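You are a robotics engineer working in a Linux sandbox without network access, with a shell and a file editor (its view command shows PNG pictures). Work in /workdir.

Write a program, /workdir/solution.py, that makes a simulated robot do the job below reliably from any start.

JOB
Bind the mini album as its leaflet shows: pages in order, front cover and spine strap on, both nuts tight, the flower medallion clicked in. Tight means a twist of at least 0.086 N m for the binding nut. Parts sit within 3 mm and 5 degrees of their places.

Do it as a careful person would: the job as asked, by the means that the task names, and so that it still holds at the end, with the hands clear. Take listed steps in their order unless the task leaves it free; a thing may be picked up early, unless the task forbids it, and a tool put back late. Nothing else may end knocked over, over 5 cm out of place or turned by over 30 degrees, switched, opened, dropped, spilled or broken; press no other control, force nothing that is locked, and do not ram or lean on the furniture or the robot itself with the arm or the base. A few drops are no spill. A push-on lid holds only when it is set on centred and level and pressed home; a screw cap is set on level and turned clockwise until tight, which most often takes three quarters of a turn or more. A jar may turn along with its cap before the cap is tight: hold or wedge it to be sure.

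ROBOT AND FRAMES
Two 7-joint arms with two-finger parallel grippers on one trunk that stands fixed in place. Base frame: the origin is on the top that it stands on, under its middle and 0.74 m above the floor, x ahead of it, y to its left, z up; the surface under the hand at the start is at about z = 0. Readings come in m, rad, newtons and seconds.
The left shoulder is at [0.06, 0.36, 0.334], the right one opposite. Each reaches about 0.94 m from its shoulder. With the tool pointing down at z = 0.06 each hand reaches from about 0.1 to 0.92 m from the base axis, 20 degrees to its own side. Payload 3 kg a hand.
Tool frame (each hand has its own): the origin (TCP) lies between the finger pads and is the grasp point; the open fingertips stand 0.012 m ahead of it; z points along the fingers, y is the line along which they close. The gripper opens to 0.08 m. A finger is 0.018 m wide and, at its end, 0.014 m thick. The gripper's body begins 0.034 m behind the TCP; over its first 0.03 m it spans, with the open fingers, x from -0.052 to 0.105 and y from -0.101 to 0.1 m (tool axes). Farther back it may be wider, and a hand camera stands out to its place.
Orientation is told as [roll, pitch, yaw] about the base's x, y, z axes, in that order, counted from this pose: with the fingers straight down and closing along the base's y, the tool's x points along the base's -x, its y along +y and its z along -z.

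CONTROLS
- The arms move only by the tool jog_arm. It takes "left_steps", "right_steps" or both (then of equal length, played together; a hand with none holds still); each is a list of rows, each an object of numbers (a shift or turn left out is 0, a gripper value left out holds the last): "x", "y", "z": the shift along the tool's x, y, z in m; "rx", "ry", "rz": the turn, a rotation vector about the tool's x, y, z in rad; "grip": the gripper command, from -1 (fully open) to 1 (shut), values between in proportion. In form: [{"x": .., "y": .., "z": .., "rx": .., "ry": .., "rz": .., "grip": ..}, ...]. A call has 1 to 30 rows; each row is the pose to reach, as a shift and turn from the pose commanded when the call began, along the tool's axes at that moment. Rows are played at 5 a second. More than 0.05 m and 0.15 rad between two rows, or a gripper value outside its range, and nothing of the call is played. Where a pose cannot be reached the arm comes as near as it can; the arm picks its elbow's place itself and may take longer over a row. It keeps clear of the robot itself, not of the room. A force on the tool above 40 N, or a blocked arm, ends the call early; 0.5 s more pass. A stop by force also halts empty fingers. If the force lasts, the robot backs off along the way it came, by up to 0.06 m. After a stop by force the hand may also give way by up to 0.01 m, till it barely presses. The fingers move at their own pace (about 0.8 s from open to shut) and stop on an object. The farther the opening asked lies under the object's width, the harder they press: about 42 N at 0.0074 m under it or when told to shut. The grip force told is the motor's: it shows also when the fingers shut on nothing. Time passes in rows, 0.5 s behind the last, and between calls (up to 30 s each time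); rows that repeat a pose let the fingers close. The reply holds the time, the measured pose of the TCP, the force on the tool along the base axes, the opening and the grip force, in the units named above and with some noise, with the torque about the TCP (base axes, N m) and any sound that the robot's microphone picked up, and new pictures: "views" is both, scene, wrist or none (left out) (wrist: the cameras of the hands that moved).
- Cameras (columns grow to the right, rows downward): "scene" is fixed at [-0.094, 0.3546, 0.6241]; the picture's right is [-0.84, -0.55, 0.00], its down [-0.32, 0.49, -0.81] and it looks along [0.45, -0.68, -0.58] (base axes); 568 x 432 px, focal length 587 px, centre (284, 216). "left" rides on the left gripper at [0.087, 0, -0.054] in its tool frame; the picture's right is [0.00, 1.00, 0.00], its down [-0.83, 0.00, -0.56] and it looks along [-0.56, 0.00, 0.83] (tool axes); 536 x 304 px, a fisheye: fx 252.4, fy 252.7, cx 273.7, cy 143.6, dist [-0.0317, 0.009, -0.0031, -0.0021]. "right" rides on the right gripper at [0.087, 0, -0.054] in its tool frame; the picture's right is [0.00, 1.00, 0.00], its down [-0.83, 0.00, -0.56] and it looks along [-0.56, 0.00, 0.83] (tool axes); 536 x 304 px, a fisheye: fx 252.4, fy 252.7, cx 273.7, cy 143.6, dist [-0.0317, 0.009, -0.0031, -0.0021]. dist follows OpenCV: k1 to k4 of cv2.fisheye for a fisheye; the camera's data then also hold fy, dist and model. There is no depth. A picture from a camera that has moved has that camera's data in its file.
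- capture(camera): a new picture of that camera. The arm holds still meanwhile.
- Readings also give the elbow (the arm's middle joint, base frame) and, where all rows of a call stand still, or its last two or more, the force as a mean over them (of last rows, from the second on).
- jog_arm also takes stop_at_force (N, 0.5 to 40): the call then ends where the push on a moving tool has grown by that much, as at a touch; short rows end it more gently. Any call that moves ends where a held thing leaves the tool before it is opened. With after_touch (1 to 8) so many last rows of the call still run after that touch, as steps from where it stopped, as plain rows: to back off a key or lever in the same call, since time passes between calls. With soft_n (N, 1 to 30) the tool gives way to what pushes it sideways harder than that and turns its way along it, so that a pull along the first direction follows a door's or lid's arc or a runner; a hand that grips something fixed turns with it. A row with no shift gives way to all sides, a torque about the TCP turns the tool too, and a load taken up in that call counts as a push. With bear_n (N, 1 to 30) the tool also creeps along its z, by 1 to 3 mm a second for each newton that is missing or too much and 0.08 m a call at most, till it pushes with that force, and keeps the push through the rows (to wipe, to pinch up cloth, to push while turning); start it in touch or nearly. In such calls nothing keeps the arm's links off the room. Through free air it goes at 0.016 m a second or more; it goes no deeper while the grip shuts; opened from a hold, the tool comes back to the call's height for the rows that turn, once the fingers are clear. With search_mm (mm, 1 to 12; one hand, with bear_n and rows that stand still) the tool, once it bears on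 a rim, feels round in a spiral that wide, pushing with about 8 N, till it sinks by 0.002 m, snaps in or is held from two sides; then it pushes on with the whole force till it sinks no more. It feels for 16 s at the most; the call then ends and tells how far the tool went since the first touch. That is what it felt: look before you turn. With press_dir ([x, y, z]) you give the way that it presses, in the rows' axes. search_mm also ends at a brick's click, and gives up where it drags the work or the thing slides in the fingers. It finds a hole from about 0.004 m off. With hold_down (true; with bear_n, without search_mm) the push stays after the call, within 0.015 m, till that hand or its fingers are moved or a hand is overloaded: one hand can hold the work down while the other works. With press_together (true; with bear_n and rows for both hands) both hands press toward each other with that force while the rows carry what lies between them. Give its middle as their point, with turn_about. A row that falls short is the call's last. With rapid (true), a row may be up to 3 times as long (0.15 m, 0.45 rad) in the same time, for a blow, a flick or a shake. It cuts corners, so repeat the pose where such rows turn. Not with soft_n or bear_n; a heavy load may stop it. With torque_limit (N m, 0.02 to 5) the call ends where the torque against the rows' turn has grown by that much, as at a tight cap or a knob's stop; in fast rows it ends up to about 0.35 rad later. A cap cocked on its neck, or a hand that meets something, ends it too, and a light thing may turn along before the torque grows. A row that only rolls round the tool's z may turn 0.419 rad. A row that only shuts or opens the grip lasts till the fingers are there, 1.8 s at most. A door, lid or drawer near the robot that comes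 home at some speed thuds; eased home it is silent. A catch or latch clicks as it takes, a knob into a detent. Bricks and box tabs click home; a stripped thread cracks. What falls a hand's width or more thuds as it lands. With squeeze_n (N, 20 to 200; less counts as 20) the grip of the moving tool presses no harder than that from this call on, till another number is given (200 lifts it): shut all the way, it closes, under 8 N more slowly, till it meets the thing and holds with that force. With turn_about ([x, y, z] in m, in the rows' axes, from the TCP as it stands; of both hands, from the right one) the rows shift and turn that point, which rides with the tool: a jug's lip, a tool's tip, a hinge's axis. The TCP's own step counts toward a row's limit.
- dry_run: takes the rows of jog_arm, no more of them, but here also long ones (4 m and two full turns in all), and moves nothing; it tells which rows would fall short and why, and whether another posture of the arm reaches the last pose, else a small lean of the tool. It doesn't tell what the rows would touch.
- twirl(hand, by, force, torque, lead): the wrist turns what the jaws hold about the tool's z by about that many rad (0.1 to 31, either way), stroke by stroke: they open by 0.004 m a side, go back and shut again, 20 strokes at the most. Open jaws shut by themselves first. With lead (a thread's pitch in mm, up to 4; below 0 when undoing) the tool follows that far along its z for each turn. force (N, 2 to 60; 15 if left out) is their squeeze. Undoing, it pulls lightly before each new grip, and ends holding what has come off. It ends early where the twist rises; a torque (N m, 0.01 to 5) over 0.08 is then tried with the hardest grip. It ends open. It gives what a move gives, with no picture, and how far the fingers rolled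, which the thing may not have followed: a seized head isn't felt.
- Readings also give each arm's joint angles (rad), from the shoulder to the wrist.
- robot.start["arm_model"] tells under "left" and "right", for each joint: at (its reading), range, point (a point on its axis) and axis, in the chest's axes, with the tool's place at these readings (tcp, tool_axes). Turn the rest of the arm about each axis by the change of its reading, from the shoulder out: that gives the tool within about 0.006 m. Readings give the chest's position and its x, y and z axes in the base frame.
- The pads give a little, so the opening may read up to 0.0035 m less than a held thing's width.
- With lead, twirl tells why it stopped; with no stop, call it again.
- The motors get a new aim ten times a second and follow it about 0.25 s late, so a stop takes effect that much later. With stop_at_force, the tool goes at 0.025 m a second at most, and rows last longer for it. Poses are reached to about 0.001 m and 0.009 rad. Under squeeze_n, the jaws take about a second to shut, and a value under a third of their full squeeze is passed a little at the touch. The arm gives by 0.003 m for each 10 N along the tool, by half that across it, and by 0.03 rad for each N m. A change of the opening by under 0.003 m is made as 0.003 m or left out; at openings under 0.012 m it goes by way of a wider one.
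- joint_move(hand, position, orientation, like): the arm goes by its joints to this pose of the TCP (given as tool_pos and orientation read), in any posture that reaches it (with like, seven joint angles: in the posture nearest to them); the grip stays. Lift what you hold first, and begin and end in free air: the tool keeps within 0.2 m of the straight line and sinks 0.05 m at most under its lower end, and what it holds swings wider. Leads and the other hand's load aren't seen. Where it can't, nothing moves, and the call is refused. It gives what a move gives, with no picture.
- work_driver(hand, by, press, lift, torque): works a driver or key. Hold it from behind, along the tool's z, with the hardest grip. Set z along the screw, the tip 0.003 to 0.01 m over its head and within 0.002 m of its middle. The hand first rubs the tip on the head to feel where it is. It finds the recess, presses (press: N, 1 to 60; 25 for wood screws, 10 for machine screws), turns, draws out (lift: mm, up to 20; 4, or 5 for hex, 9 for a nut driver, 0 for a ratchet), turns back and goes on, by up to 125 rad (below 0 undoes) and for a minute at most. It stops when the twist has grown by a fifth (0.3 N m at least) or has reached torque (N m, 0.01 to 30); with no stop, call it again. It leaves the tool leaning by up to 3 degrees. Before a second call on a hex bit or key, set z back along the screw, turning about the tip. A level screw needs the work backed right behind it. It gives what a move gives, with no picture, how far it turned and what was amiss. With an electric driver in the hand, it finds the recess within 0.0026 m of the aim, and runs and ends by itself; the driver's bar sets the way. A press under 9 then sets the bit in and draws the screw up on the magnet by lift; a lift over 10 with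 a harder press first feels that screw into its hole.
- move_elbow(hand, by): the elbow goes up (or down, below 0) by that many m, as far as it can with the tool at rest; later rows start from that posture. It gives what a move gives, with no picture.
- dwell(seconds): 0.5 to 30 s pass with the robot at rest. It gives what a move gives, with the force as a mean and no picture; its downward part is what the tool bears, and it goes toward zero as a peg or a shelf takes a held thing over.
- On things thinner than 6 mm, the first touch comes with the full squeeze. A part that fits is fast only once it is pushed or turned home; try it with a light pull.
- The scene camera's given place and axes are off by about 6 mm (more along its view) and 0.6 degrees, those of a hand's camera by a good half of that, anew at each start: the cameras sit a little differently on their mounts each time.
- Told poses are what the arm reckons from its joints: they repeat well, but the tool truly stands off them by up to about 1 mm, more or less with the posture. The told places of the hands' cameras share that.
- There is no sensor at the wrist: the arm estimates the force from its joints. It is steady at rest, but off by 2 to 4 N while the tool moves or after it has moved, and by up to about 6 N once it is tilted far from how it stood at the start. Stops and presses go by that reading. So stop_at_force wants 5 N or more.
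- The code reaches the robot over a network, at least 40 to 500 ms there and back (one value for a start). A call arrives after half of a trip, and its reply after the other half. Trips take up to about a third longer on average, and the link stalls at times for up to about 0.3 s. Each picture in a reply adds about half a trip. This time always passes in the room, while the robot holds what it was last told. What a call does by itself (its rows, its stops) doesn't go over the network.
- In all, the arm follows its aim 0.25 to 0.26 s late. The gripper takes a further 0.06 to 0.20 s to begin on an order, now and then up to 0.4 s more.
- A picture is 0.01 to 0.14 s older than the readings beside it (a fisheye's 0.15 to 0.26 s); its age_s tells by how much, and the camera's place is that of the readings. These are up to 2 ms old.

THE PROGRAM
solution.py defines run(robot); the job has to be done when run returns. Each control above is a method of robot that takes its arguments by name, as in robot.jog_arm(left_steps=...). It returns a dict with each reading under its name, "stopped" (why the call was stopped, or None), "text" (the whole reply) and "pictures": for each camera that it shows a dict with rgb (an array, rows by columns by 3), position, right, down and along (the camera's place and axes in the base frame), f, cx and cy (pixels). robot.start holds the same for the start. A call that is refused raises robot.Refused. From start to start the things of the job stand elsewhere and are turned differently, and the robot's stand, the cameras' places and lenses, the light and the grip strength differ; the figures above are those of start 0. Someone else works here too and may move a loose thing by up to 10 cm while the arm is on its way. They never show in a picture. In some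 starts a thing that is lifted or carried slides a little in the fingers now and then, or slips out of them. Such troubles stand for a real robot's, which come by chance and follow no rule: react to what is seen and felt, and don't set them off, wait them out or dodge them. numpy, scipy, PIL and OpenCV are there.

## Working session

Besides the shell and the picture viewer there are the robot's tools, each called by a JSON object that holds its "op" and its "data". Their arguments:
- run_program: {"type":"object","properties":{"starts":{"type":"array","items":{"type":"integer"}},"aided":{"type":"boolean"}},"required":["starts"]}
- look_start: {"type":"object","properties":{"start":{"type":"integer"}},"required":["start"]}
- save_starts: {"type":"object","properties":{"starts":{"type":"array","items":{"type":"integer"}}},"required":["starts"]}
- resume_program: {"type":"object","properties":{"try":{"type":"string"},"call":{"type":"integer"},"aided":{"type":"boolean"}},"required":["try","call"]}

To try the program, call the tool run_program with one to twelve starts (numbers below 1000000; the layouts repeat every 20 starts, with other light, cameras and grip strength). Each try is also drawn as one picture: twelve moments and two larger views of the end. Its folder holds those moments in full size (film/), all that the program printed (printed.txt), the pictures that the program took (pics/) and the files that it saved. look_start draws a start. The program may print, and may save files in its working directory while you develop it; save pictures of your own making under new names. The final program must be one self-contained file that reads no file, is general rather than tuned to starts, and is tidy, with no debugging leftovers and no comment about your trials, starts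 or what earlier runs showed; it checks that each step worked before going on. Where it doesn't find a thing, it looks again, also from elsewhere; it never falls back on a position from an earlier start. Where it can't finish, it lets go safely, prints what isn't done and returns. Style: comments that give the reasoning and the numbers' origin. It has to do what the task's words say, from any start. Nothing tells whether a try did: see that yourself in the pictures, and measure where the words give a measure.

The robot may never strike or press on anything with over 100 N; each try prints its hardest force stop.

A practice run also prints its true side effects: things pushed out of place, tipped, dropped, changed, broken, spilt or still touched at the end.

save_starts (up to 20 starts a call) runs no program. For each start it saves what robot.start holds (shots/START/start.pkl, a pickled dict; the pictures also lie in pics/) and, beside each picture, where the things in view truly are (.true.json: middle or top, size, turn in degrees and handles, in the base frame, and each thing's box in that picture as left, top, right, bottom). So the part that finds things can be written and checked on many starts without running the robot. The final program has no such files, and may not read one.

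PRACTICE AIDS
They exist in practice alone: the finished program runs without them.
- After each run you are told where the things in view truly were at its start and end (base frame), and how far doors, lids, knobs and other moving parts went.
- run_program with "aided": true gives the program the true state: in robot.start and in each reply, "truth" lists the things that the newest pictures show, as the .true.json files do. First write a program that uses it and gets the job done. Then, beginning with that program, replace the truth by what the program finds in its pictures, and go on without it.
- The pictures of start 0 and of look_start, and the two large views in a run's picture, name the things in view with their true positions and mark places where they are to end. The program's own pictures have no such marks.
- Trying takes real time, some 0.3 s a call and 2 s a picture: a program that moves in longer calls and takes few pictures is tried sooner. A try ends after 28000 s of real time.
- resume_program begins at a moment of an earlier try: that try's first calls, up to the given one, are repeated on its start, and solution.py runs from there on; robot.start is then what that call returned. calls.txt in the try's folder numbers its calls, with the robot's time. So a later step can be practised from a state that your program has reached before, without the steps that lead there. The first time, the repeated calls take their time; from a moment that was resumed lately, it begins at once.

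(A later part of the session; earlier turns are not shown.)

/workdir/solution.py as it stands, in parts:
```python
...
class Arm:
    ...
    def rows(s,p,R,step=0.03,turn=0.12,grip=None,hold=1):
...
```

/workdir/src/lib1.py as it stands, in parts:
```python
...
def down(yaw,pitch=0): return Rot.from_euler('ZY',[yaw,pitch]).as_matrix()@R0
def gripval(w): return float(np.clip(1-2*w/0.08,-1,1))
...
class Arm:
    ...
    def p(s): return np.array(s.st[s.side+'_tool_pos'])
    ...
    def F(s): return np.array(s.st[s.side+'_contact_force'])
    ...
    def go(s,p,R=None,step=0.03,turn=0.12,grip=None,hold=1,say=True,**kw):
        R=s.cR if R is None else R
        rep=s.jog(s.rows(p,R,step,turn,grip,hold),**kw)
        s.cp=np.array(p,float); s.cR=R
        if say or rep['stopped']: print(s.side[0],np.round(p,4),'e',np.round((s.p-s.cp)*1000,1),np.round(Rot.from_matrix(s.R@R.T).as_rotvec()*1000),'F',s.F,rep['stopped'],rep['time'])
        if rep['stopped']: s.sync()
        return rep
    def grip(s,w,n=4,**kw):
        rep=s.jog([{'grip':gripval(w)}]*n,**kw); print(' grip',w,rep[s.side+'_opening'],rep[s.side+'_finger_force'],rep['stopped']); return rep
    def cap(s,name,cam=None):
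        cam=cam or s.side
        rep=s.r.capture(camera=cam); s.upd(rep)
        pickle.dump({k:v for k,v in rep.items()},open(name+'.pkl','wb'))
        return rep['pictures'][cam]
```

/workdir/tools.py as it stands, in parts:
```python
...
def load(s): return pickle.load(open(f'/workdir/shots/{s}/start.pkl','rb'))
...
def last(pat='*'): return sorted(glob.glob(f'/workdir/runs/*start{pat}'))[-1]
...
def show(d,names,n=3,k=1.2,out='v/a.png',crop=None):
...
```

View /workdir/v/a.png

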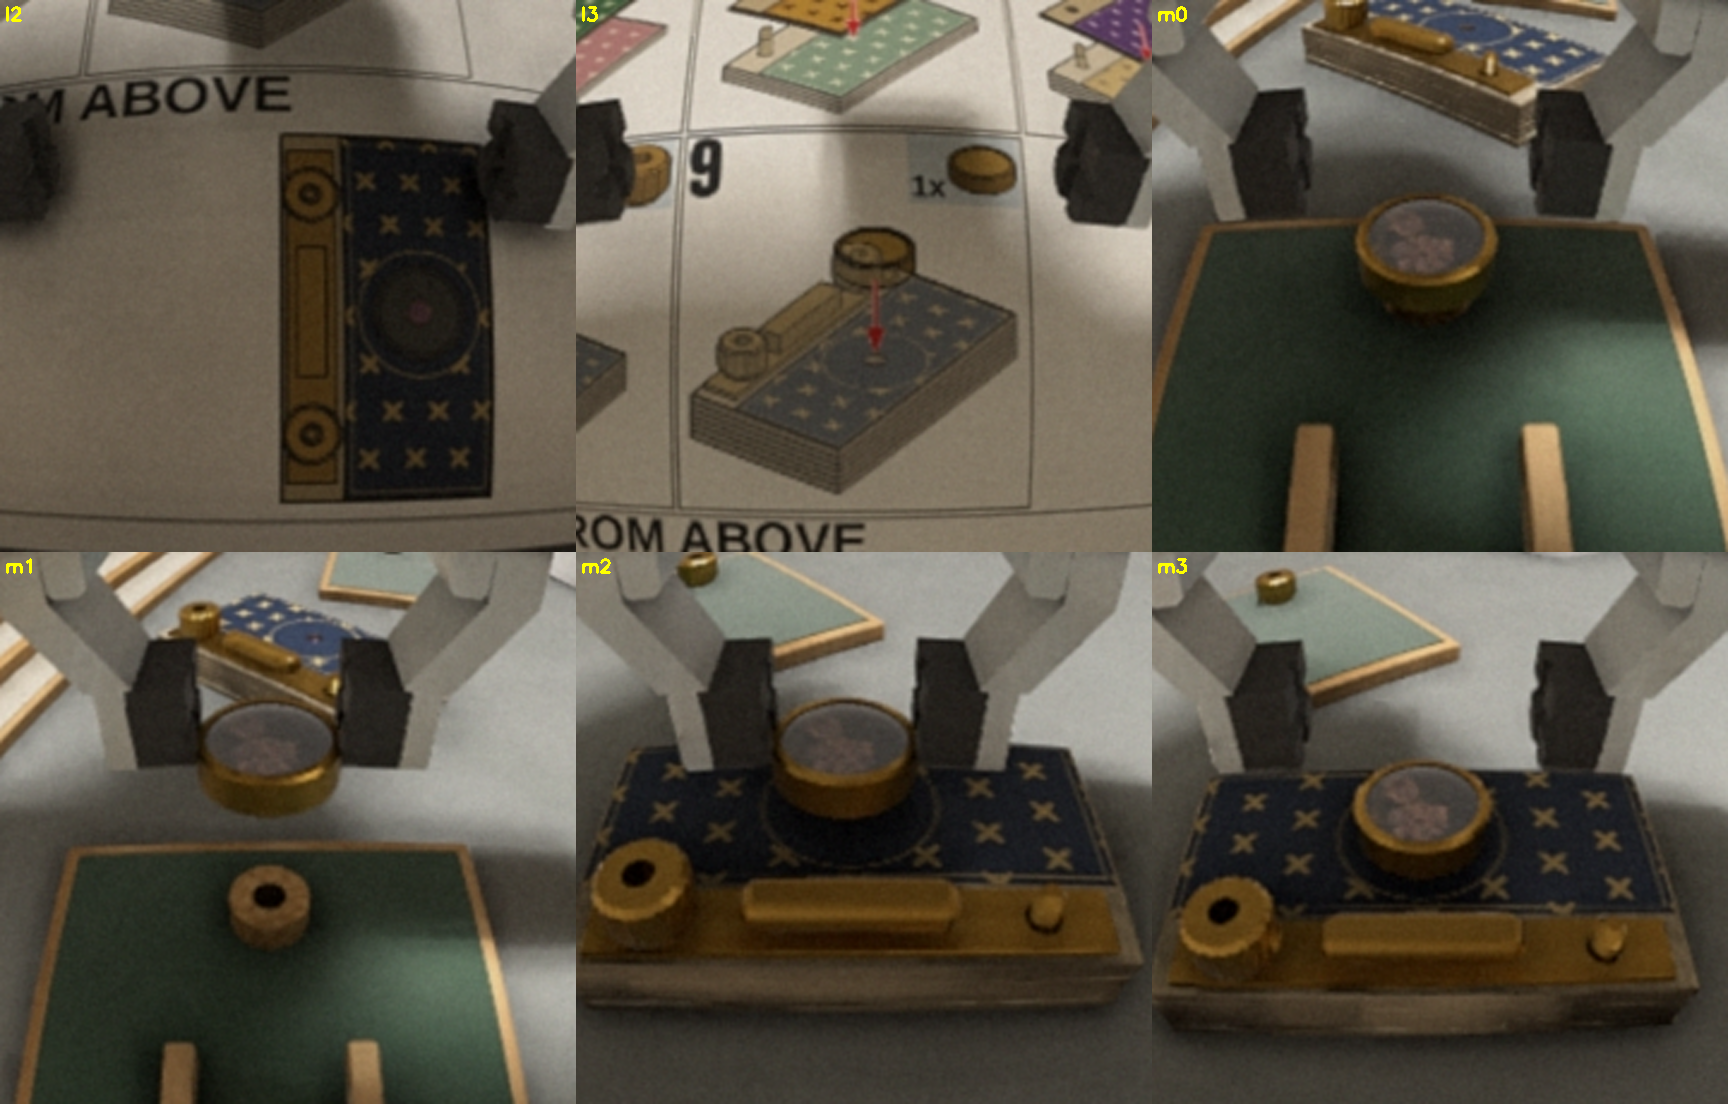

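```bash
cd /workdir; tail -1 runs/013*/calls.txt; cat > src/e4.py <<'E'
def run(robot):
    st=dict(robot.start); R=Arm(robot,'right',st); L=Arm(robot,'left',st)
    def tr(): return [(t['centre'],t['tilt'],t['foot_top_z']) for t in st['truth'] if t['name'] in('flower medallion',)]
    h=np.array([0.2200,-0.1013]); by=np.radians(-26); L.cp=np.array([0.2195,-0.1017,0.05]); L.cR=down(by-np.pi/2)
    L.go(np.r_[h,0.046],grip=gripval(0.004),hold=4,say=False); L.cap('p0')
    for z in np.arange(0.041,0.026,-0.0015):
        rep=L.go(np.r_[h,z],say=False); print(round(z,4),L.p[2],L.F[2],tr(),[l for l in rep['text'].split('\n') if not l.startswith(('left','right','chest','time','stops'))])
        if L.F[2]>31: break
    L.go(np.r_[h,0.05],grip=gripval(0.04)); L.cap('p1')
    L.go(np.r_[h,0.03],step=0.005); L.grip(0,1,squeeze_n=20)
    for z in [0.031,0.032,0.033]: L.go(np.r_[h,z]); print([(t['centre'],t['tilt']) for t in st['truth'] if t['name'] in('flower medallion','album back cover')])
    L.go(np.r_[h,0.03]); L.grip(0.04,1); L.go(np.r_[h,0.05]); L.cap('p2')
E
cat src/lib1.py src/e4.py > solution.py
```

```text
240 438.0 s capture
```

{"op": "resume_program", "data": {"try": "013_start18", "call": 240, "aided": true}}

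```text
start 18: the program ran to its end; ended at 467 s after 24 calls; force stops 0; side effects: none; picture: runs/014_start18/film.png
truly, at the start (base frame, m): album back cover middle [0.232, -0.115, 0.012], turned -82.0 degrees; album page middle [0.357, -0.249, 0.017], turned -91.0 degrees; album page middle [0.366, 0.103, 0.017], turned -91.0 degrees; album page middle [0.359, -0.161, 0.017], turned -91.0 degrees; album page middle [0.363, 0.015, 0.017], turned -91.0 degrees; album front cover middle [0.361, -0.073, 0.018], turned -91.0 degrees; spine strap middle [0.182, 0.072, 0.021], turned -73.0 degrees; binding nut middle [0.203, -0.205, 0.014], turned 97.0 degrees; binding nut middle [0.21, -0.254, 0.014], turned 97.0 degrees; flower medallion middle [0.197, 0.025, 0.02], turned -73.0 degrees; album leaflet middle [0.546, -0.056, 0.133], turned -90.0 degrees; brush glue middle [0.395, 0.22, 0.068], turned -90.0 degrees; navy card back middle [0.402, 0.29, 0.019], turned -90.0 degrees; inked core middle [0.33, 0.22, 0.02], turned -90.0 degrees; right layer board middle [0.325, 0.255, 0.022], turned -90.0 degrees; page board middle [0.361, -0.073, 0.008], turned -91.0 degrees
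truly, at the end (base frame, m): album back cover middle [0.224, -0.094, 0.012], turned -115.0 degrees; album page middle [0.224, -0.095, 0.004], turned -115.0 degrees; album page middle [0.223, -0.094, 0.007], turned -115.0 degrees; album page middle [0.224, -0.095, 0.009], turned -115.0 degrees; album page middle [0.224, -0.095, 0.012], turned -115.0 degrees; album front cover middle [0.224, -0.095, 0.014], turned -115.0 degrees; spine strap middle [0.233, -0.075, 0.02], turned -115.0 degrees; binding nut middle [0.261, -0.089, 0.023], turned 50.0 degrees; binding nut middle [0.21, -0.254, 0.014], turned 97.0 degrees; flower medallion middle [0.22, -0.102, 0.02], turned -114.0 degrees; nut board middle [0.206, -0.229, 0.004], turned -83.0 degrees; page board middle [0.361, -0.073, 0.008], turned -91.0 degrees; trim board middle [0.191, 0.048, 0.008], turned -72.0 degrees; album leaflet middle [0.548, -0.058, 0.133], turned -90.0 degrees; glass cabochon middle [0.25, 0.22, 0.018], turned -90.0 degrees; right layer board middle [0.325, 0.255, 0.022], turned -90.0 degrees
0.041 0.0409 2.3 [([0.22, -0.101, 0.021], 0, [0.014, 0.028])] []
0.0395 0.04 2.4 [([0.22, -0.101, 0.021], 0, [0.014, 0.028])] []
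0.038 0.0397 6.7 [([0.22, -0.102, 0.021], 0, [0.014, 0.028])] []
0.0365 0.0394 9.9 [([0.221, -0.102, 0.021], 0, [0.014, 0.028])] []
0.035 0.0393 12.4 [([0.22, -0.102, 0.021], 0, [0.014, 0.028])] []
0.0335 0.0391 18.3 [([0.221, -0.102, 0.021], 1, [0.014, 0.028])] []
0.032 0.0389 20.6 [([0.221, -0.102, 0.021], 2, [0.014, 0.028])] []
0.0305 0.0382 21.9 [([0.221, -0.102, 0.02], 0, [0.013, 0.027])] ['heard: snap']
0.029 0.0381 27.7 [([0.221, -0.102, 0.02], 0, [0.013, 0.027])] []
0.0275 0.0381 29.7 [([0.221, -0.102, 0.02], 0, [0.013, 0.027])] []
0.026 0.0381 35.5 [([0.221, -0.102, 0.02], 0, [0.013, 0.027])] []
l [ 0.22   -0.1013  0.05  ] e [ 0.6 -0.3 -0.3] [ 4. -2. -3.] F [-0.1  0.9  1.7] None 455.0
l [ 0.22   -0.1013  0.03  ] e [ 0.3 -0.3 -0.1] [ 5. -0. -3.] F [-0.9  0.3  1.9] None 457.4
 grip 0 0.0246 17.7 None
l [ 0.22   -0.1013  0.031 ] e [ 0.  -0.2 -0.3] [ 4.  0. -3.] F [-0.7  0.6  0.6] None 460.4
[([0.223, -0.094, 0.013], 0), ([0.22, -0.102, 0.02], 0)]
l [ 0.22   -0.1013  0.032 ] e [ 0.1 -0.3 -0.7] [ 4.  0. -3.] F [-1.   0.7  0.8] None 461.6
[([0.223, -0.094, 0.013], 0), ([0.22, -0.102, 0.021], 0)]
l [ 0.22   -0.1013  0.033 ] e [-0.1 -0.2 -0.5] [ 3. -1. -3.] F [-0.8  1.2  1. ] None 462.8
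[([0.223, -0.094, 0.014], 0), ([0.22, -0.102, 0.022], 0)]
l [ 0.22   -0.1013  0.03  ] e [ 0.4 -0.2  0.2] [ 3. -1. -3.] F [-0.3  1.4  3.8] None 464.0
 grip 0.04 0.0405 0.2 None
l [ 0.22   -0.1013  0.05  ] e [0.  0.  0.1] [ 3. -1. -3.] F [-0.3  0.8  0.5] None 466.6
```

```bash
cd /workdir; python3 -c "
from tools import *
show(last(),['p0','p1','p2'],3,2.,crop=(0,230,150,390))"
```

```text
(no output)
```

View /workdir/v/a.png

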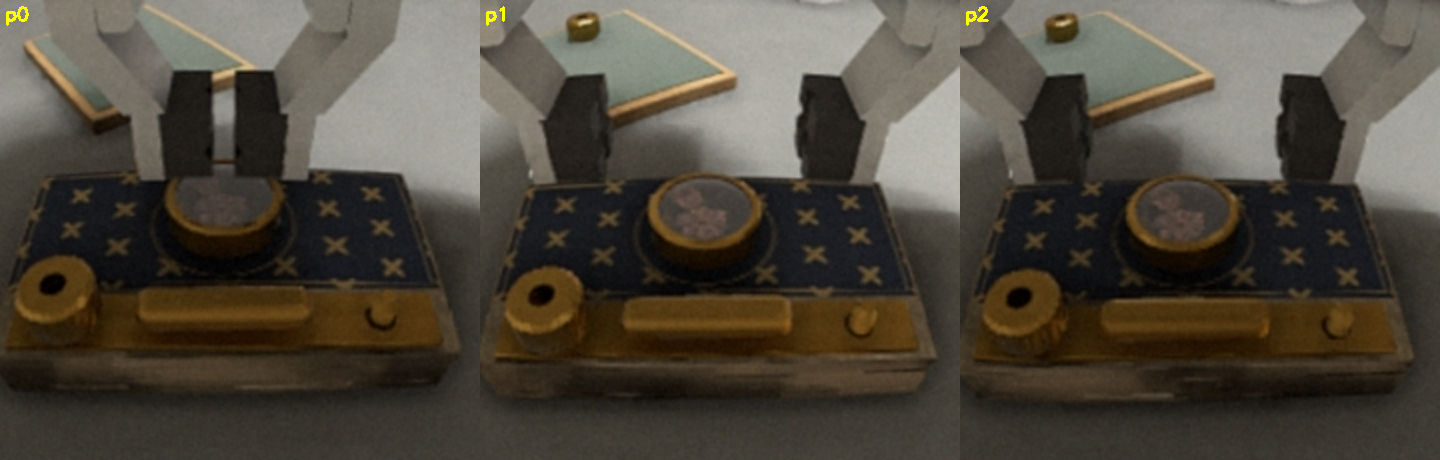

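```bash
cd /workdir
cat > src/motion0.py <<'E'
import numpy as np, cv2, json
from scipy.spatial.transform import Rotation as Rot
R0=np.diag([-1.,1,-1])
def tool_R(a): return Rot.from_euler('ZYX',a).as_matrix()@R0
def gripval(w): return float(np.clip(1-2*w/0.08,-1,1))
LOG=open('log.txt','w')
def log(*a): print(*a,file=LOG,flush=True)
class Arm:
    def __init__(s,robot,side,st):
        s.r=robot; s.side=side; s.st=st; s.cmd=np.zeros(6); s.sync(); s.base=np.array([0.06,0.36 if side=='left' else -0.36])
    def sync(s):
        o=np.array(s.st[s.side+'_orientation'][::-1]); o[0]+=2*np.pi*np.round((s.cmd[3]-o[0])/2/np.pi); s.cmd=np.r_[s.st[s.side+'_tool_pos'],o]
    def q7(s,q):
        az=np.arctan2(q[1]-s.base[1],q[0]-s.base[0]); return (q[3]-az)*(1 if s.side=='left' else -1)
    def wrap(s,q):
        q=np.array(q,float); c=[q+[0,0,0,k*2*np.pi,0,0] for k in(-1,0,1)]; return min(c,key=lambda q:abs(s.q7(q)+0.785))
    def row(s,q):
        R=tool_R(s.cmd[3:]); return dict(zip(['x','y','z','rx','ry','rz'],map(float,np.r_[R.T@(q[:3]-s.cmd[:3]),Rot.from_matrix(R.T@tool_R(q[3:])).as_rotvec()])))
    def split(s,W,step,turn):
        out=[]; a=s.cmd
        for b in W:
            b=np.array(b,float); n=max(1,int(np.ceil(max(np.linalg.norm(b[:3]-a[:3])/step,np.linalg.norm(b[3:]-a[3:])/turn))))
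            out+=[a+(b-a)*(i+1)/n for i in range(n)]; a=b
        return out
    def ok(s,*W):
        t=s.r.dry_run(**{s.side+'_steps':[s.row(q) for q in s.split(W,1,1.2)]})['text']
        if 'fall short' in t: log('dry',np.round(W[-1],3),t)
        return 'fall short' not in t
    def go(s,*W,step=0.04,turn=0.13,grip=None,**kw):
        P=s.split(W,step,turn); P.append(P[-1])
        while P:
            c,P=P[:30],P[30:]; rows=[s.row(q) for q in c]
            if grip is not None: rows[0]['grip']=gripval(grip)
            rep=s.r.jog_arm(**{s.side+'_steps':rows},**kw); s.st.update(rep); s.cmd=c[-1]
            log(s.side[0],np.round(s.cmd,3).tolist(),'e',np.round((rep[s.side+'_tool_pos']-s.cmd[:3])*1000,1).tolist(),'q7n %.2f'%s.q7(s.cmd),rep[s.side+'_joint angles'],rep[s.side+'_elbow'],rep['stopped'],rep['time'])
            if rep['stopped']: s.sync(); return rep
        return rep
    def cap(s,name):
        rep=s.r.capture(camera=s.side); p=rep['pictures'][s.side]
        import pickle; pickle.dump(dict(pic=p,truth=rep.get('truth'),cmd=s.cmd,st={k:v for k,v in s.st.items() if k.startswith(s.side)}),open(name+'.pkl','wb'))
E
cat > src/d1.py <<'E'
def run(robot):
    st=dict(robot.start); R=Arm(robot,'right',st); L=Arm(robot,'left',st); T={}
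    q=R.cmd.copy(); q[2]=0.55; R.go(q)
    q=L.cmd.copy(); q[2]=0.36; L.go(q,[0.3,q[1],0.33,0,0,0])
    def look(name,q,via=None):
        q=L.wrap(q); W=[q]
        if via:
            a=L.cmd.copy(); a[2]=max(a[2],via); b=q.copy(); b[2]=max(b[2],via); W=[a,b,q]
        if L.q7(q)>1.65 or L.q7(q)<-3.2 or not L.ok(*W): log('skip',name,L.q7(q)); return False
        L.go(*W); L.cap(name); return True
    import pickle
    for i,y in enumerate([0.03,-0.15,-0.32]):
        look(f's{i}',[0.26,y,0.2,-0.1*i,0.35,0])
    look('leaf',[0.31,-0.1,0.22,0,-0.45,0])
    import glob
    for t in robot.start['truth']+[t for f in glob.glob('s?.pkl') for t in pickle.load(open(f,'rb'))['truth']]:
        if all(np.linalg.norm(np.subtract(t['centre'],u['centre']))>0.004 for u in T.setdefault(t['name'],[])): T[t['name']].append(t)
    json.dump(T,open('T.json','w'))
    b=T['album back cover'][0]; c=b['centre']
    for i,(yaw,z) in enumerate([(-0.2,0.09),(-0.9,0.045),(-1.7,0.08),(-2.5,0.045)]):
        look(f'b{i}',[c[0]+0.3*(z-0.03)*np.cos(yaw),c[1]+0.3*(z-0.03)*np.sin(yaw),z,yaw,0,0],0.09)
    for k,n in enumerate(T.get('binding nut',[])):
        c=n['centre']
        for i,yaw in enumerate([-1.5,-2.4] if k else [-0.9]): look(f'n{k}{i}',[c[0],c[1],0.05,yaw,0,0],0.09)
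    n=T['flower medallion'][0]; c=n['centre']
    for i,yaw in enumerate([-2.2,-0.8]): look(f'm{i}',[c[0],c[1],0.055,yaw,0,0],0.09)
    n=T['spine strap'][0]; c=n['centre']; y=np.radians(n['yaw']+90)
    look('t0',[c[0],c[1],0.055,y,0,0],0.09) or look('t0',[c[0],c[1],0.055,y+np.pi,0,0],0.09)
    L.go([0.25,-0.05,0.1,0,0,0])
    P=sorted(T['album page']+T['album front cover'],key=lambda t:-t['centre'][1])
    for k in (0,2,3):
        c=P[k]['centre']; look(f'p{k}',[c[0],c[1],0.05,np.radians(P[k]['yaw']+90),0,0],0.1)
E
cat src/motion0.py src/d1.py > solution.py
```

```text
(no output)
```

{"op": "run_program", "data": {"starts": [12,14,15,19], "aided": true}}

```text
start 12: the program ran to its end; ended at 45 s after 49 calls; force stops 0; side effects: none; picture: runs/015_start12/film.png
truly, at the start (base frame, m): album back cover middle [0.128, -0.079, 0.012], turned 162.0 degrees; album page middle [0.323, -0.248, 0.017], turned -91.0 degrees; album page middle [0.331, 0.104, 0.017], turned -91.0 degrees; album page middle [0.325, -0.16, 0.017], turned -91.0 degrees; album page middle [0.329, 0.016, 0.017], turned -91.0 degrees; album front cover middle [0.327, -0.072, 0.018], turned -91.0 degrees; spine strap middle [0.188, 0.117, 0.021], turned -110.0 degrees; flower medallion middle [0.171, 0.07, 0.02], turned -110.0 degrees; brush glue middle [0.345, 0.22, 0.068], turned -90.0 degrees; album leaflet middle [0.501, -0.03, 0.133], turned -89.0 degrees; charm leaflet middle [0.534, 0.46, 0.133], turned -90.0 degrees; navy card back middle [0.352, 0.29, 0.019], turned -90.0 degrees; inked core middle [0.28, 0.22, 0.02], turned -90.0 degrees; page board middle [0.327, -0.072, 0.008], turned -91.0 degrees; picture disc middle [0.28, 0.29, 0.019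], turned -90.0 degrees; right layer board middle [0.275, 0.255, 0.022], turned -90.0 degrees
truly, at the end (base frame, m): album back cover middle [0.128, -0.079, 0.012], turned 162.0 degrees; album page middle [0.323, -0.248, 0.017], turned -91.0 degrees; album page middle [0.331, 0.104, 0.017], turned -91.0 degrees; album page middle [0.325, -0.16, 0.017], turned -91.0 degrees; album page middle [0.329, 0.016, 0.017], turned -91.0 degrees; album front cover middle [0.327, -0.072, 0.018], turned -91.0 degrees; spine strap middle [0.188, 0.117, 0.021], turned -110.0 degrees; binding nut middle [0.18, -0.228, 0.014], turned 16.0 degrees; binding nut middle [0.197, -0.262, 0.014], turned 87.0 degrees; flower medallion middle [0.171, 0.07, 0.02], turned -110.0 degrees; page board middle [0.327, -0.072, 0.008], turned -91.0 degrees; nut board middle [0.198, -0.237, 0.004], turned -93.0 degrees; album leaflet middle [0.501, -0.03, 0.133], turned -89.0 degrees; trim board middle [0.179, 0.093, 0.008], turned -110.0 degrees; brush glue middle [0.345, 0.22, 0.068], turned -90.0 degrees; inked core middle [0.28, 0.22, 0.02], turned -90.0 degrees

start 14: the program ran to its end; ended at 54 s after 40 calls; force stops 0; side effects: none; picture: runs/015_start14/film.png
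truly, at the start (base frame, m): album back cover middle [0.23, -0.324, 0.012], turned 176.0 degrees; album page middle [0.417, -0.516, 0.017], turned -93.0 degrees; album page middle [0.437, -0.165, 0.017], turned -93.0 degrees; album page middle [0.422, -0.428, 0.017], turned -93.0 degrees; album page middle [0.432, -0.252, 0.017], turned -93.0 degrees; album front cover middle [0.427, -0.34, 0.018], turned -93.0 degrees; spine strap middle [0.244, -0.139, 0.021], turned -63.0 degrees; binding nut middle [0.223, -0.507, 0.014], turned 168.0 degrees; binding nut middle [0.219, -0.536, 0.014], turned 76.0 degrees; flower medallion middle [0.267, -0.183, 0.02], turned -63.0 degrees; brush glue middle [0.445, -0.03, 0.068], turned -90.0 degrees; navy card back middle [0.452, 0.04, 0.019], turned -90.0 degrees; charm leaflet middle [0.634, 0.21, 0.133], turned -90.0 degrees; inked core middle [0.38, -0.03, 0.02], turned -90.0 degrees; picture disc middle [0.38, 0.04, 0.019], turned -90.0 degrees; right layer board middle [0.375, 0.005, 0.022], turned -90.0 degrees
truly, at the end (base frame, m): album back cover middle [0.23, -0.324, 0.012], turned 176.0 degrees; album page middle [0.417, -0.516, 0.017], turned -93.0 degrees; album page middle [0.437, -0.165, 0.017], turned -93.0 degrees; album page middle [0.422, -0.428, 0.017], turned -93.0 degrees; album page middle [0.432, -0.252, 0.017], turned -93.0 degrees; album front cover middle [0.427, -0.34, 0.018], turned -93.0 degrees; spine strap middle [0.244, -0.139, 0.021], turned -63.0 degrees; binding nut middle [0.223, -0.507, 0.014], turned 168.0 degrees; binding nut middle [0.219, -0.536, 0.014], turned 76.0 degrees; flower medallion middle [0.267, -0.183, 0.02], turned -63.0 degrees; page board middle [0.427,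 -0.34, 0.008], turned -93.0 degrees; album leaflet middle [0.614, -0.282, 0.133], turned -92.0 degrees; trim board middle [0.256, -0.162, 0.008], turned -63.0 degrees; nut board middle [0.225, -0.512, 0.004], turned -104.0 degrees; brush glue middle [0.445, -0.03, 0.068], turned -90.0 degrees; right layer board middle [0.375, 0.005, 0.022], turned -90.0 degrees

start 15: the program ran to its end; ended at 58 s after 48 calls; force stops 0; side effects: none; picture: runs/015_start15/film.png
truly, at the start (base frame, m): album back cover middle [0.292, -0.173, 0.012], turned -95.0 degrees; album page middle [0.436, -0.34, 0.017], turned -90.0 degrees; album page middle [0.438, 0.012, 0.017], turned -90.0 degrees; album page middle [0.436, -0.252, 0.017], turned -90.0 degrees; album page middle [0.437, -0.076, 0.017], turned -90.0 degrees; album front cover middle [0.437, -0.164, 0.018], turned -90.0 degrees; spine strap middle [0.153, -0.031, 0.021], turned -86.0 degrees; binding nut middle [0.197, -0.255, 0.014], turned 109.0 degrees; binding nut middle [0.204, -0.305, 0.014], turned 39.0 degrees; flower medallion middle [0.166, -0.071, 0.018], turned 80.0 degrees; album leaflet middle [0.613, -0.113, 0.133], turned -86.0 degrees; brush glue middle [0.445, 0.17, 0.068], turned -90.0 degrees; page board middle [0.437, -0.164, 0.008], turned -90.0 degrees; nut board middle [0.213, -0.297, 0.004], turned -65.0 degrees; inked core middle [0.38, 0.17, 0.02], turned -90.0 degrees; navy card back middle [0.452, 0.24, 0.019], turned -90.0 degrees
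truly, at the end (base frame, m): album back cover middle [0.292, -0.173, 0.012], turned -95.0 degrees; album page middle [0.436, -0.34, 0.017], turned -90.0 degrees; album page middle [0.438, 0.012, 0.017], turned -90.0 degrees; album page middle [0.436, -0.252, 0.017], turned -90.0 degrees; album page middle [0.437, -0.076, 0.017], turned -90.0 degrees; album front cover middle [0.437, -0.164, 0.018], turned -90.0 degrees; spine strap middle [0.153, -0.031, 0.021], turned -86.0 degrees; binding nut middle [0.197, -0.255, 0.014], turned 109.0 degrees; binding nut middle [0.204, -0.305, 0.014], turned 39.0 degrees; flower medallion middle [0.166, -0.071, 0.018], turned 80.0 degrees; page board middle [0.437, -0.164, 0.008], turned -90.0 degrees; album leaflet middle [0.613, -0.113, 0.133], turned -86.0 degrees; nut board middle [0.213, -0.297, 0.004], turned -65.0 degrees; trim board middle [0.154, -0.057, 0.008], turned -86.0 degrees; brush glue middle [0.445, 0.17, 0.068], turned -90.0 degrees; inked core middle [0.38, 0.17, 0.02], turned -90.0 degrees

start 19: the program ran to its end; ended at 47 s after 50 calls; force stops 0; side effects: none; picture: runs/015_start19/film.png
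truly, at the start (base frame, m): album back cover middle [0.159, -0.081, 0.012], turned -80.0 degrees; album page middle [0.313, -0.33, 0.017], turned -94.0 degrees; album page middle [0.339, 0.021, 0.017], turned -94.0 degrees; album page middle [0.32, -0.242, 0.017], turned -94.0 degrees; album page middle [0.333, -0.066, 0.017], turned -94.0 degrees; album front cover middle [0.326, -0.154, 0.018], turned -94.0 degrees; spine strap middle [0.17, 0.124, 0.021], turned -110.0 degrees; binding nut middle [0.123, -0.171, 0.014], turned 86.0 degrees; binding nut middle [0.119, -0.221, 0.014], turned 86.0 degrees; flower medallion middle [0.153, 0.077, 0.02], turned -110.0 degrees; album leaflet middle [0.515, -0.095, 0.133], turned -89.0 degrees; brush glue middle [0.345, 0.22, 0.068], turned -90.0 degrees; page board middle [0.326, -0.154, 0.008], turned -94.0 degrees; inked core middle [0.28, 0.22, 0.02], turned -90.0 degrees; navy card back middle [0.352, 0.29, 0.019], turned -90.0 degrees; right layer board middle [0.275, 0.255, 0.022], turned -90.0 degrees
truly, at the end (base frame, m): album back cover middle [0.159, -0.081, 0.012], turned -80.0 degrees; album page middle [0.313, -0.33, 0.017], turned -94.0 degrees; album page middle [0.339, 0.021, 0.017], turned -94.0 degrees; album page middle [0.32, -0.242, 0.017], turned -94.0 degrees; album page middle [0.333, -0.066, 0.017], turned -94.0 degrees; album front cover middle [0.326, -0.154, 0.018], turned -94.0 degrees; spine strap middle [0.17, 0.124, 0.021], turned -110.0 degrees; binding nut middle [0.123, -0.171, 0.014], turned 86.0 degrees; binding nut middle [0.119, -0.221, 0.014], turned 86.0 degrees; flower medallion middle [0.153, 0.077, 0.02], turned -110.0 degrees; page board middle [0.326, -0.154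, 0.008], turned -94.0 degrees; nut board middle [0.121, -0.196, 0.004], turned -94.0 degrees; album leaflet middle [0.515, -0.095, 0.133], turned -89.0 degrees; trim board middle [0.161, 0.099, 0.008], turned -110.0 degrees
```

```bash
cd /workdir; ls runs | tail -4; cut -c1-210 runs/*start19/log.txt | tail -24
```

```text
015_start12
015_start14
015_start15
015_start19
r [0.424, -0.344, 0.55, 0.0, 0.0, 0.0] e [-0.2, -0.2, 0.2] q7n 0.04 [0.01, -0.569, 0.023, 2.061, 0.012, 1.649, 0.03] [-0.0412, -0.3589, 0.6449] None 2.1
l [0.3, 0.044, 0.33, 0.0, 0.0, 0.0] e [-0.4, -0.3, -0.1] q7n 0.92 [0.675, -0.471, 0.232, 2.541, 0.119, 1.063, 0.826] [-0.0081, 0.3901, 0.652] None 4.5
l [0.26, 0.03, 0.2, 0.0, 0.35, 0.0] e [-0.1, -0.6, -0.3] q7n 1.03 [0.731, -0.154, 0.195, 2.594, 0.379, 0.951, 0.658] [0.073, 0.3269, 0.6589] None 6.1
l [0.26, -0.15, 0.2, -0.1, 0.35, 0.0] e [0.2, -0.5, -0.4] q7n 1.10 [0.831, 0.276, 0.298, 2.063, 0.253, 1.012, 0.871] [0.1511, 0.224, 0.6169] None 8.0
l [0.26, -0.32, 0.2, -0.2, 0.35, 0.0] e [-0.4, -0.5, 0.2] q7n 1.08 [1.025, 0.775, 0.271, 1.271, 0.12, 1.297, 0.991] [0.186, 0.111, 0.5042] None 9.8
l [0.31, -0.1, 0.22, 0.0, -0.45, 0.0] e [-0.4, -0.2, -0.3] q7n 1.07 [1.131, 0.04, 0.009, 2.386, -0.721, 0.641, 1.71] [0.1, 0.274, 0.6471] None 12.1
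l [0.177, -0.085, 0.09, -0.2, 0.0, 0.0] e [-0.6, -0.8, 0.2] q7n 1.11 [1.079, 0.237, 0.216, 2.525, -0.136, 0.391, 1.216] [0.117, 0.2171, 0.622] None 14.3
l [0.162, -0.085, 0.045, -0.9, 0.0, 0.0] e [-0.3, -0.3, -0.9] q7n 0.45 [1.07, 0.374, 0.223, 2.51, -0.281, 0.279, 0.651] [0.1348, 0.1839, 0.5992] None 17.0
l [0.157, -0.096, 0.08, -1.7, 0.0, 0.0] e [-0.5, -0.7, 0.2] q7n -0.34 [0.887, 0.304, 0.424, 2.492, -0.325, 0.393, -0.101] [0.1392, 0.2099, 0.6131] None 19.9
l [0.155, -0.084, 0.045, -2.5, 0.0, 0.0] e [-0.2, -0.2, -0.4] q7n -1.14 [0.812, 0.41, 0.447, 2.496, -0.581, 0.321, -0.716] [0.168, 0.195, 0.594] None 22.8
l [0.123, -0.171, 0.05, -0.9, 0.0, 0.0] e [-0.1, -0.5, -0.1] q7n 0.55 [1.159, 0.499, 0.262, 2.244, -0.29, 0.433, 0.752] [0.129, 0.1489, 0.573] None 26.8
dry [ 0.119 -0.221  0.05  -1.5    0.     0.   ] left hand would fall short: row 2, 3 (row 2: the arm would meet the other arm; short by 0.029 m and 0.349 rad; no clear posture reaches the last pose from here; i
skip n10 -0.030405805496115157
dry [ 0.119 -0.221  0.05  -2.4    0.     0.   ] left hand would fall short: row 2, 3, 4 (row 2: the arm would meet the other arm; short by 0.003 m and 0.087 rad; no clear posture reaches the last pose from here
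skip n11 -0.9304058054961151
l [0.153, 0.077, 0.055, -2.2, 0.0, 0.0] e [-0.4, -0.5, 0.2] q7n -0.95 [0.876, 0.098, 0.251, 2.991, -0.429, 0.059, -0.641] [0.115, 0.2623, 0.6411] None 30.6
l [0.153, 0.077, 0.055, -0.8, 0.0, 0.0] e [-0.1, -0.5, 0.6] q7n 0.45 [0.56, 0.119, 0.494, 2.969, -0.688, 0.086, 0.937] [0.1321, 0.2691, 0.6391] None 34.9
l [0.17, 0.124, 0.055, -0.349, 0.0, 0.0] e [-0.5, -1.0, 0.0] q7n 0.79 [-0.265, -0.473, 1.862, 2.962, 1.491, 0.45, -0.202] [-0.0791, 0.24, 0.604] None 37.9
l [0.25, -0.05, 0.1, 0.0, 0.0, 0.0] e [-0.2, -0.8, 0.0] q7n 1.14 [-0.621, -0.744, 1.874, 2.459, 1.122, 0.796, 0.382] [-0.083, 0.1609, 0.5501] None 39.8
l [0.339, 0.021, 0.05, -0.07, 0.0, 0.0] e [-0.6, 0.0, -0.3] q7n 0.81 [-0.995, -0.773, 2.058, 2.464, 1.262, 0.702, -0.033] [-0.0139, 0.112, 0.5332] None 41.8
l [0.326, -0.154, 0.05, -0.07, 0.0, 0.0] e [-0.2, -0.6, -0.5] q7n 1.02 [-1.134, -0.894, 2.222, 2.011, 1.035, 0.803, 0.384] [0.002, 0.0809, 0.4931] None 44.4
l [0.32, -0.242, 0.05, -0.07, 0.0, 0.0] e [0.2, -0.7, 0.1] q7n 1.09 [-1.29, -0.96, 2.356, 1.712, 0.869, 0.859, 0.6] [0.035, 0.0628, 0.4681] None 46.7
```

```bash
cd /workdir && ls && cat tools.py && ls runs src
```

```text
pics
runs
shots
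solution.py
src
start0
t1.py
tools.py
v
import pickle, json, numpy as np, cv2
def load(s): return pickle.load(open(f'/workdir/shots/{s}/start.pkl','rb'))
def truth(s):
    out={}
    for c in ['scene','right','left']:
        for t in json.load(open(f'/workdir/shots/{s}/pics/000_{c}.true.json'))['things']:
            out[(t['name'],tuple(t['centre']))]=t
    return list(out.values())
def save(name,rgb,k=1):
    if k!=1: rgb=cv2.resize(rgb,None,fx=k,fy=k,interpolation=cv2.INTER_CUBIC)
    cv2.imwrite(name,np.ascontiguousarray(rgb[:,:,::-1]) if rgb.ndim==3 else rgb)
def montage(ims,n):
    h=max(i.shape[0] for i in ims); w=max(i.shape[1] for i in ims)
    rows=(len(ims)+n-1)//n
    M=np.zeros((rows*h,n*w,3),np.uint8)
    for k,i in enumerate(ims):
        if i.ndim==2: i=np.dstack([i]*3)
        M[k//n*h:k//n*h+i.shape[0],k%n*w:k%n*w+i.shape[1]]=i
    return M
import glob
def last(pat='*'): return sorted(glob.glob(f'/workdir/runs/*start{pat}'))[-1]
def pk(d,n): return pickle.load(open(f'{d}/{n}.pkl','rb'))
def show(d,names,n=3,k=1.2,out='v/a.png',crop=None):
    ims=[]
    for x in names:
        p=list(pk(d,x)['pictures'].values())[0]; im=p['rgb']
        if 'dist' in p: im=im[::-1,::-1]
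        if crop: im=im[crop[0]:crop[1],crop[2]:crop[3]]
        im=cv2.resize(im,None,fx=k,fy=k,interpolation=cv2.INTER_CUBIC); cv2.putText(im,x,(5,20),0,0.6,(255,255,0),2); ims.append(im)
    save(out,montage(ims,n))
runs:
002_start1
003_start16
005_start18
006_start18
007_start18
008_start18
009_start18
010_start18
011_start18
012_start18
013_start18
014_start18
015_start12
015_start14
015_start15
015_start19

src:
cam0.py
d1.py
e1.py
e2.py
e3.py
e4.py
lib0.py
lib1.py
motion0.py
```

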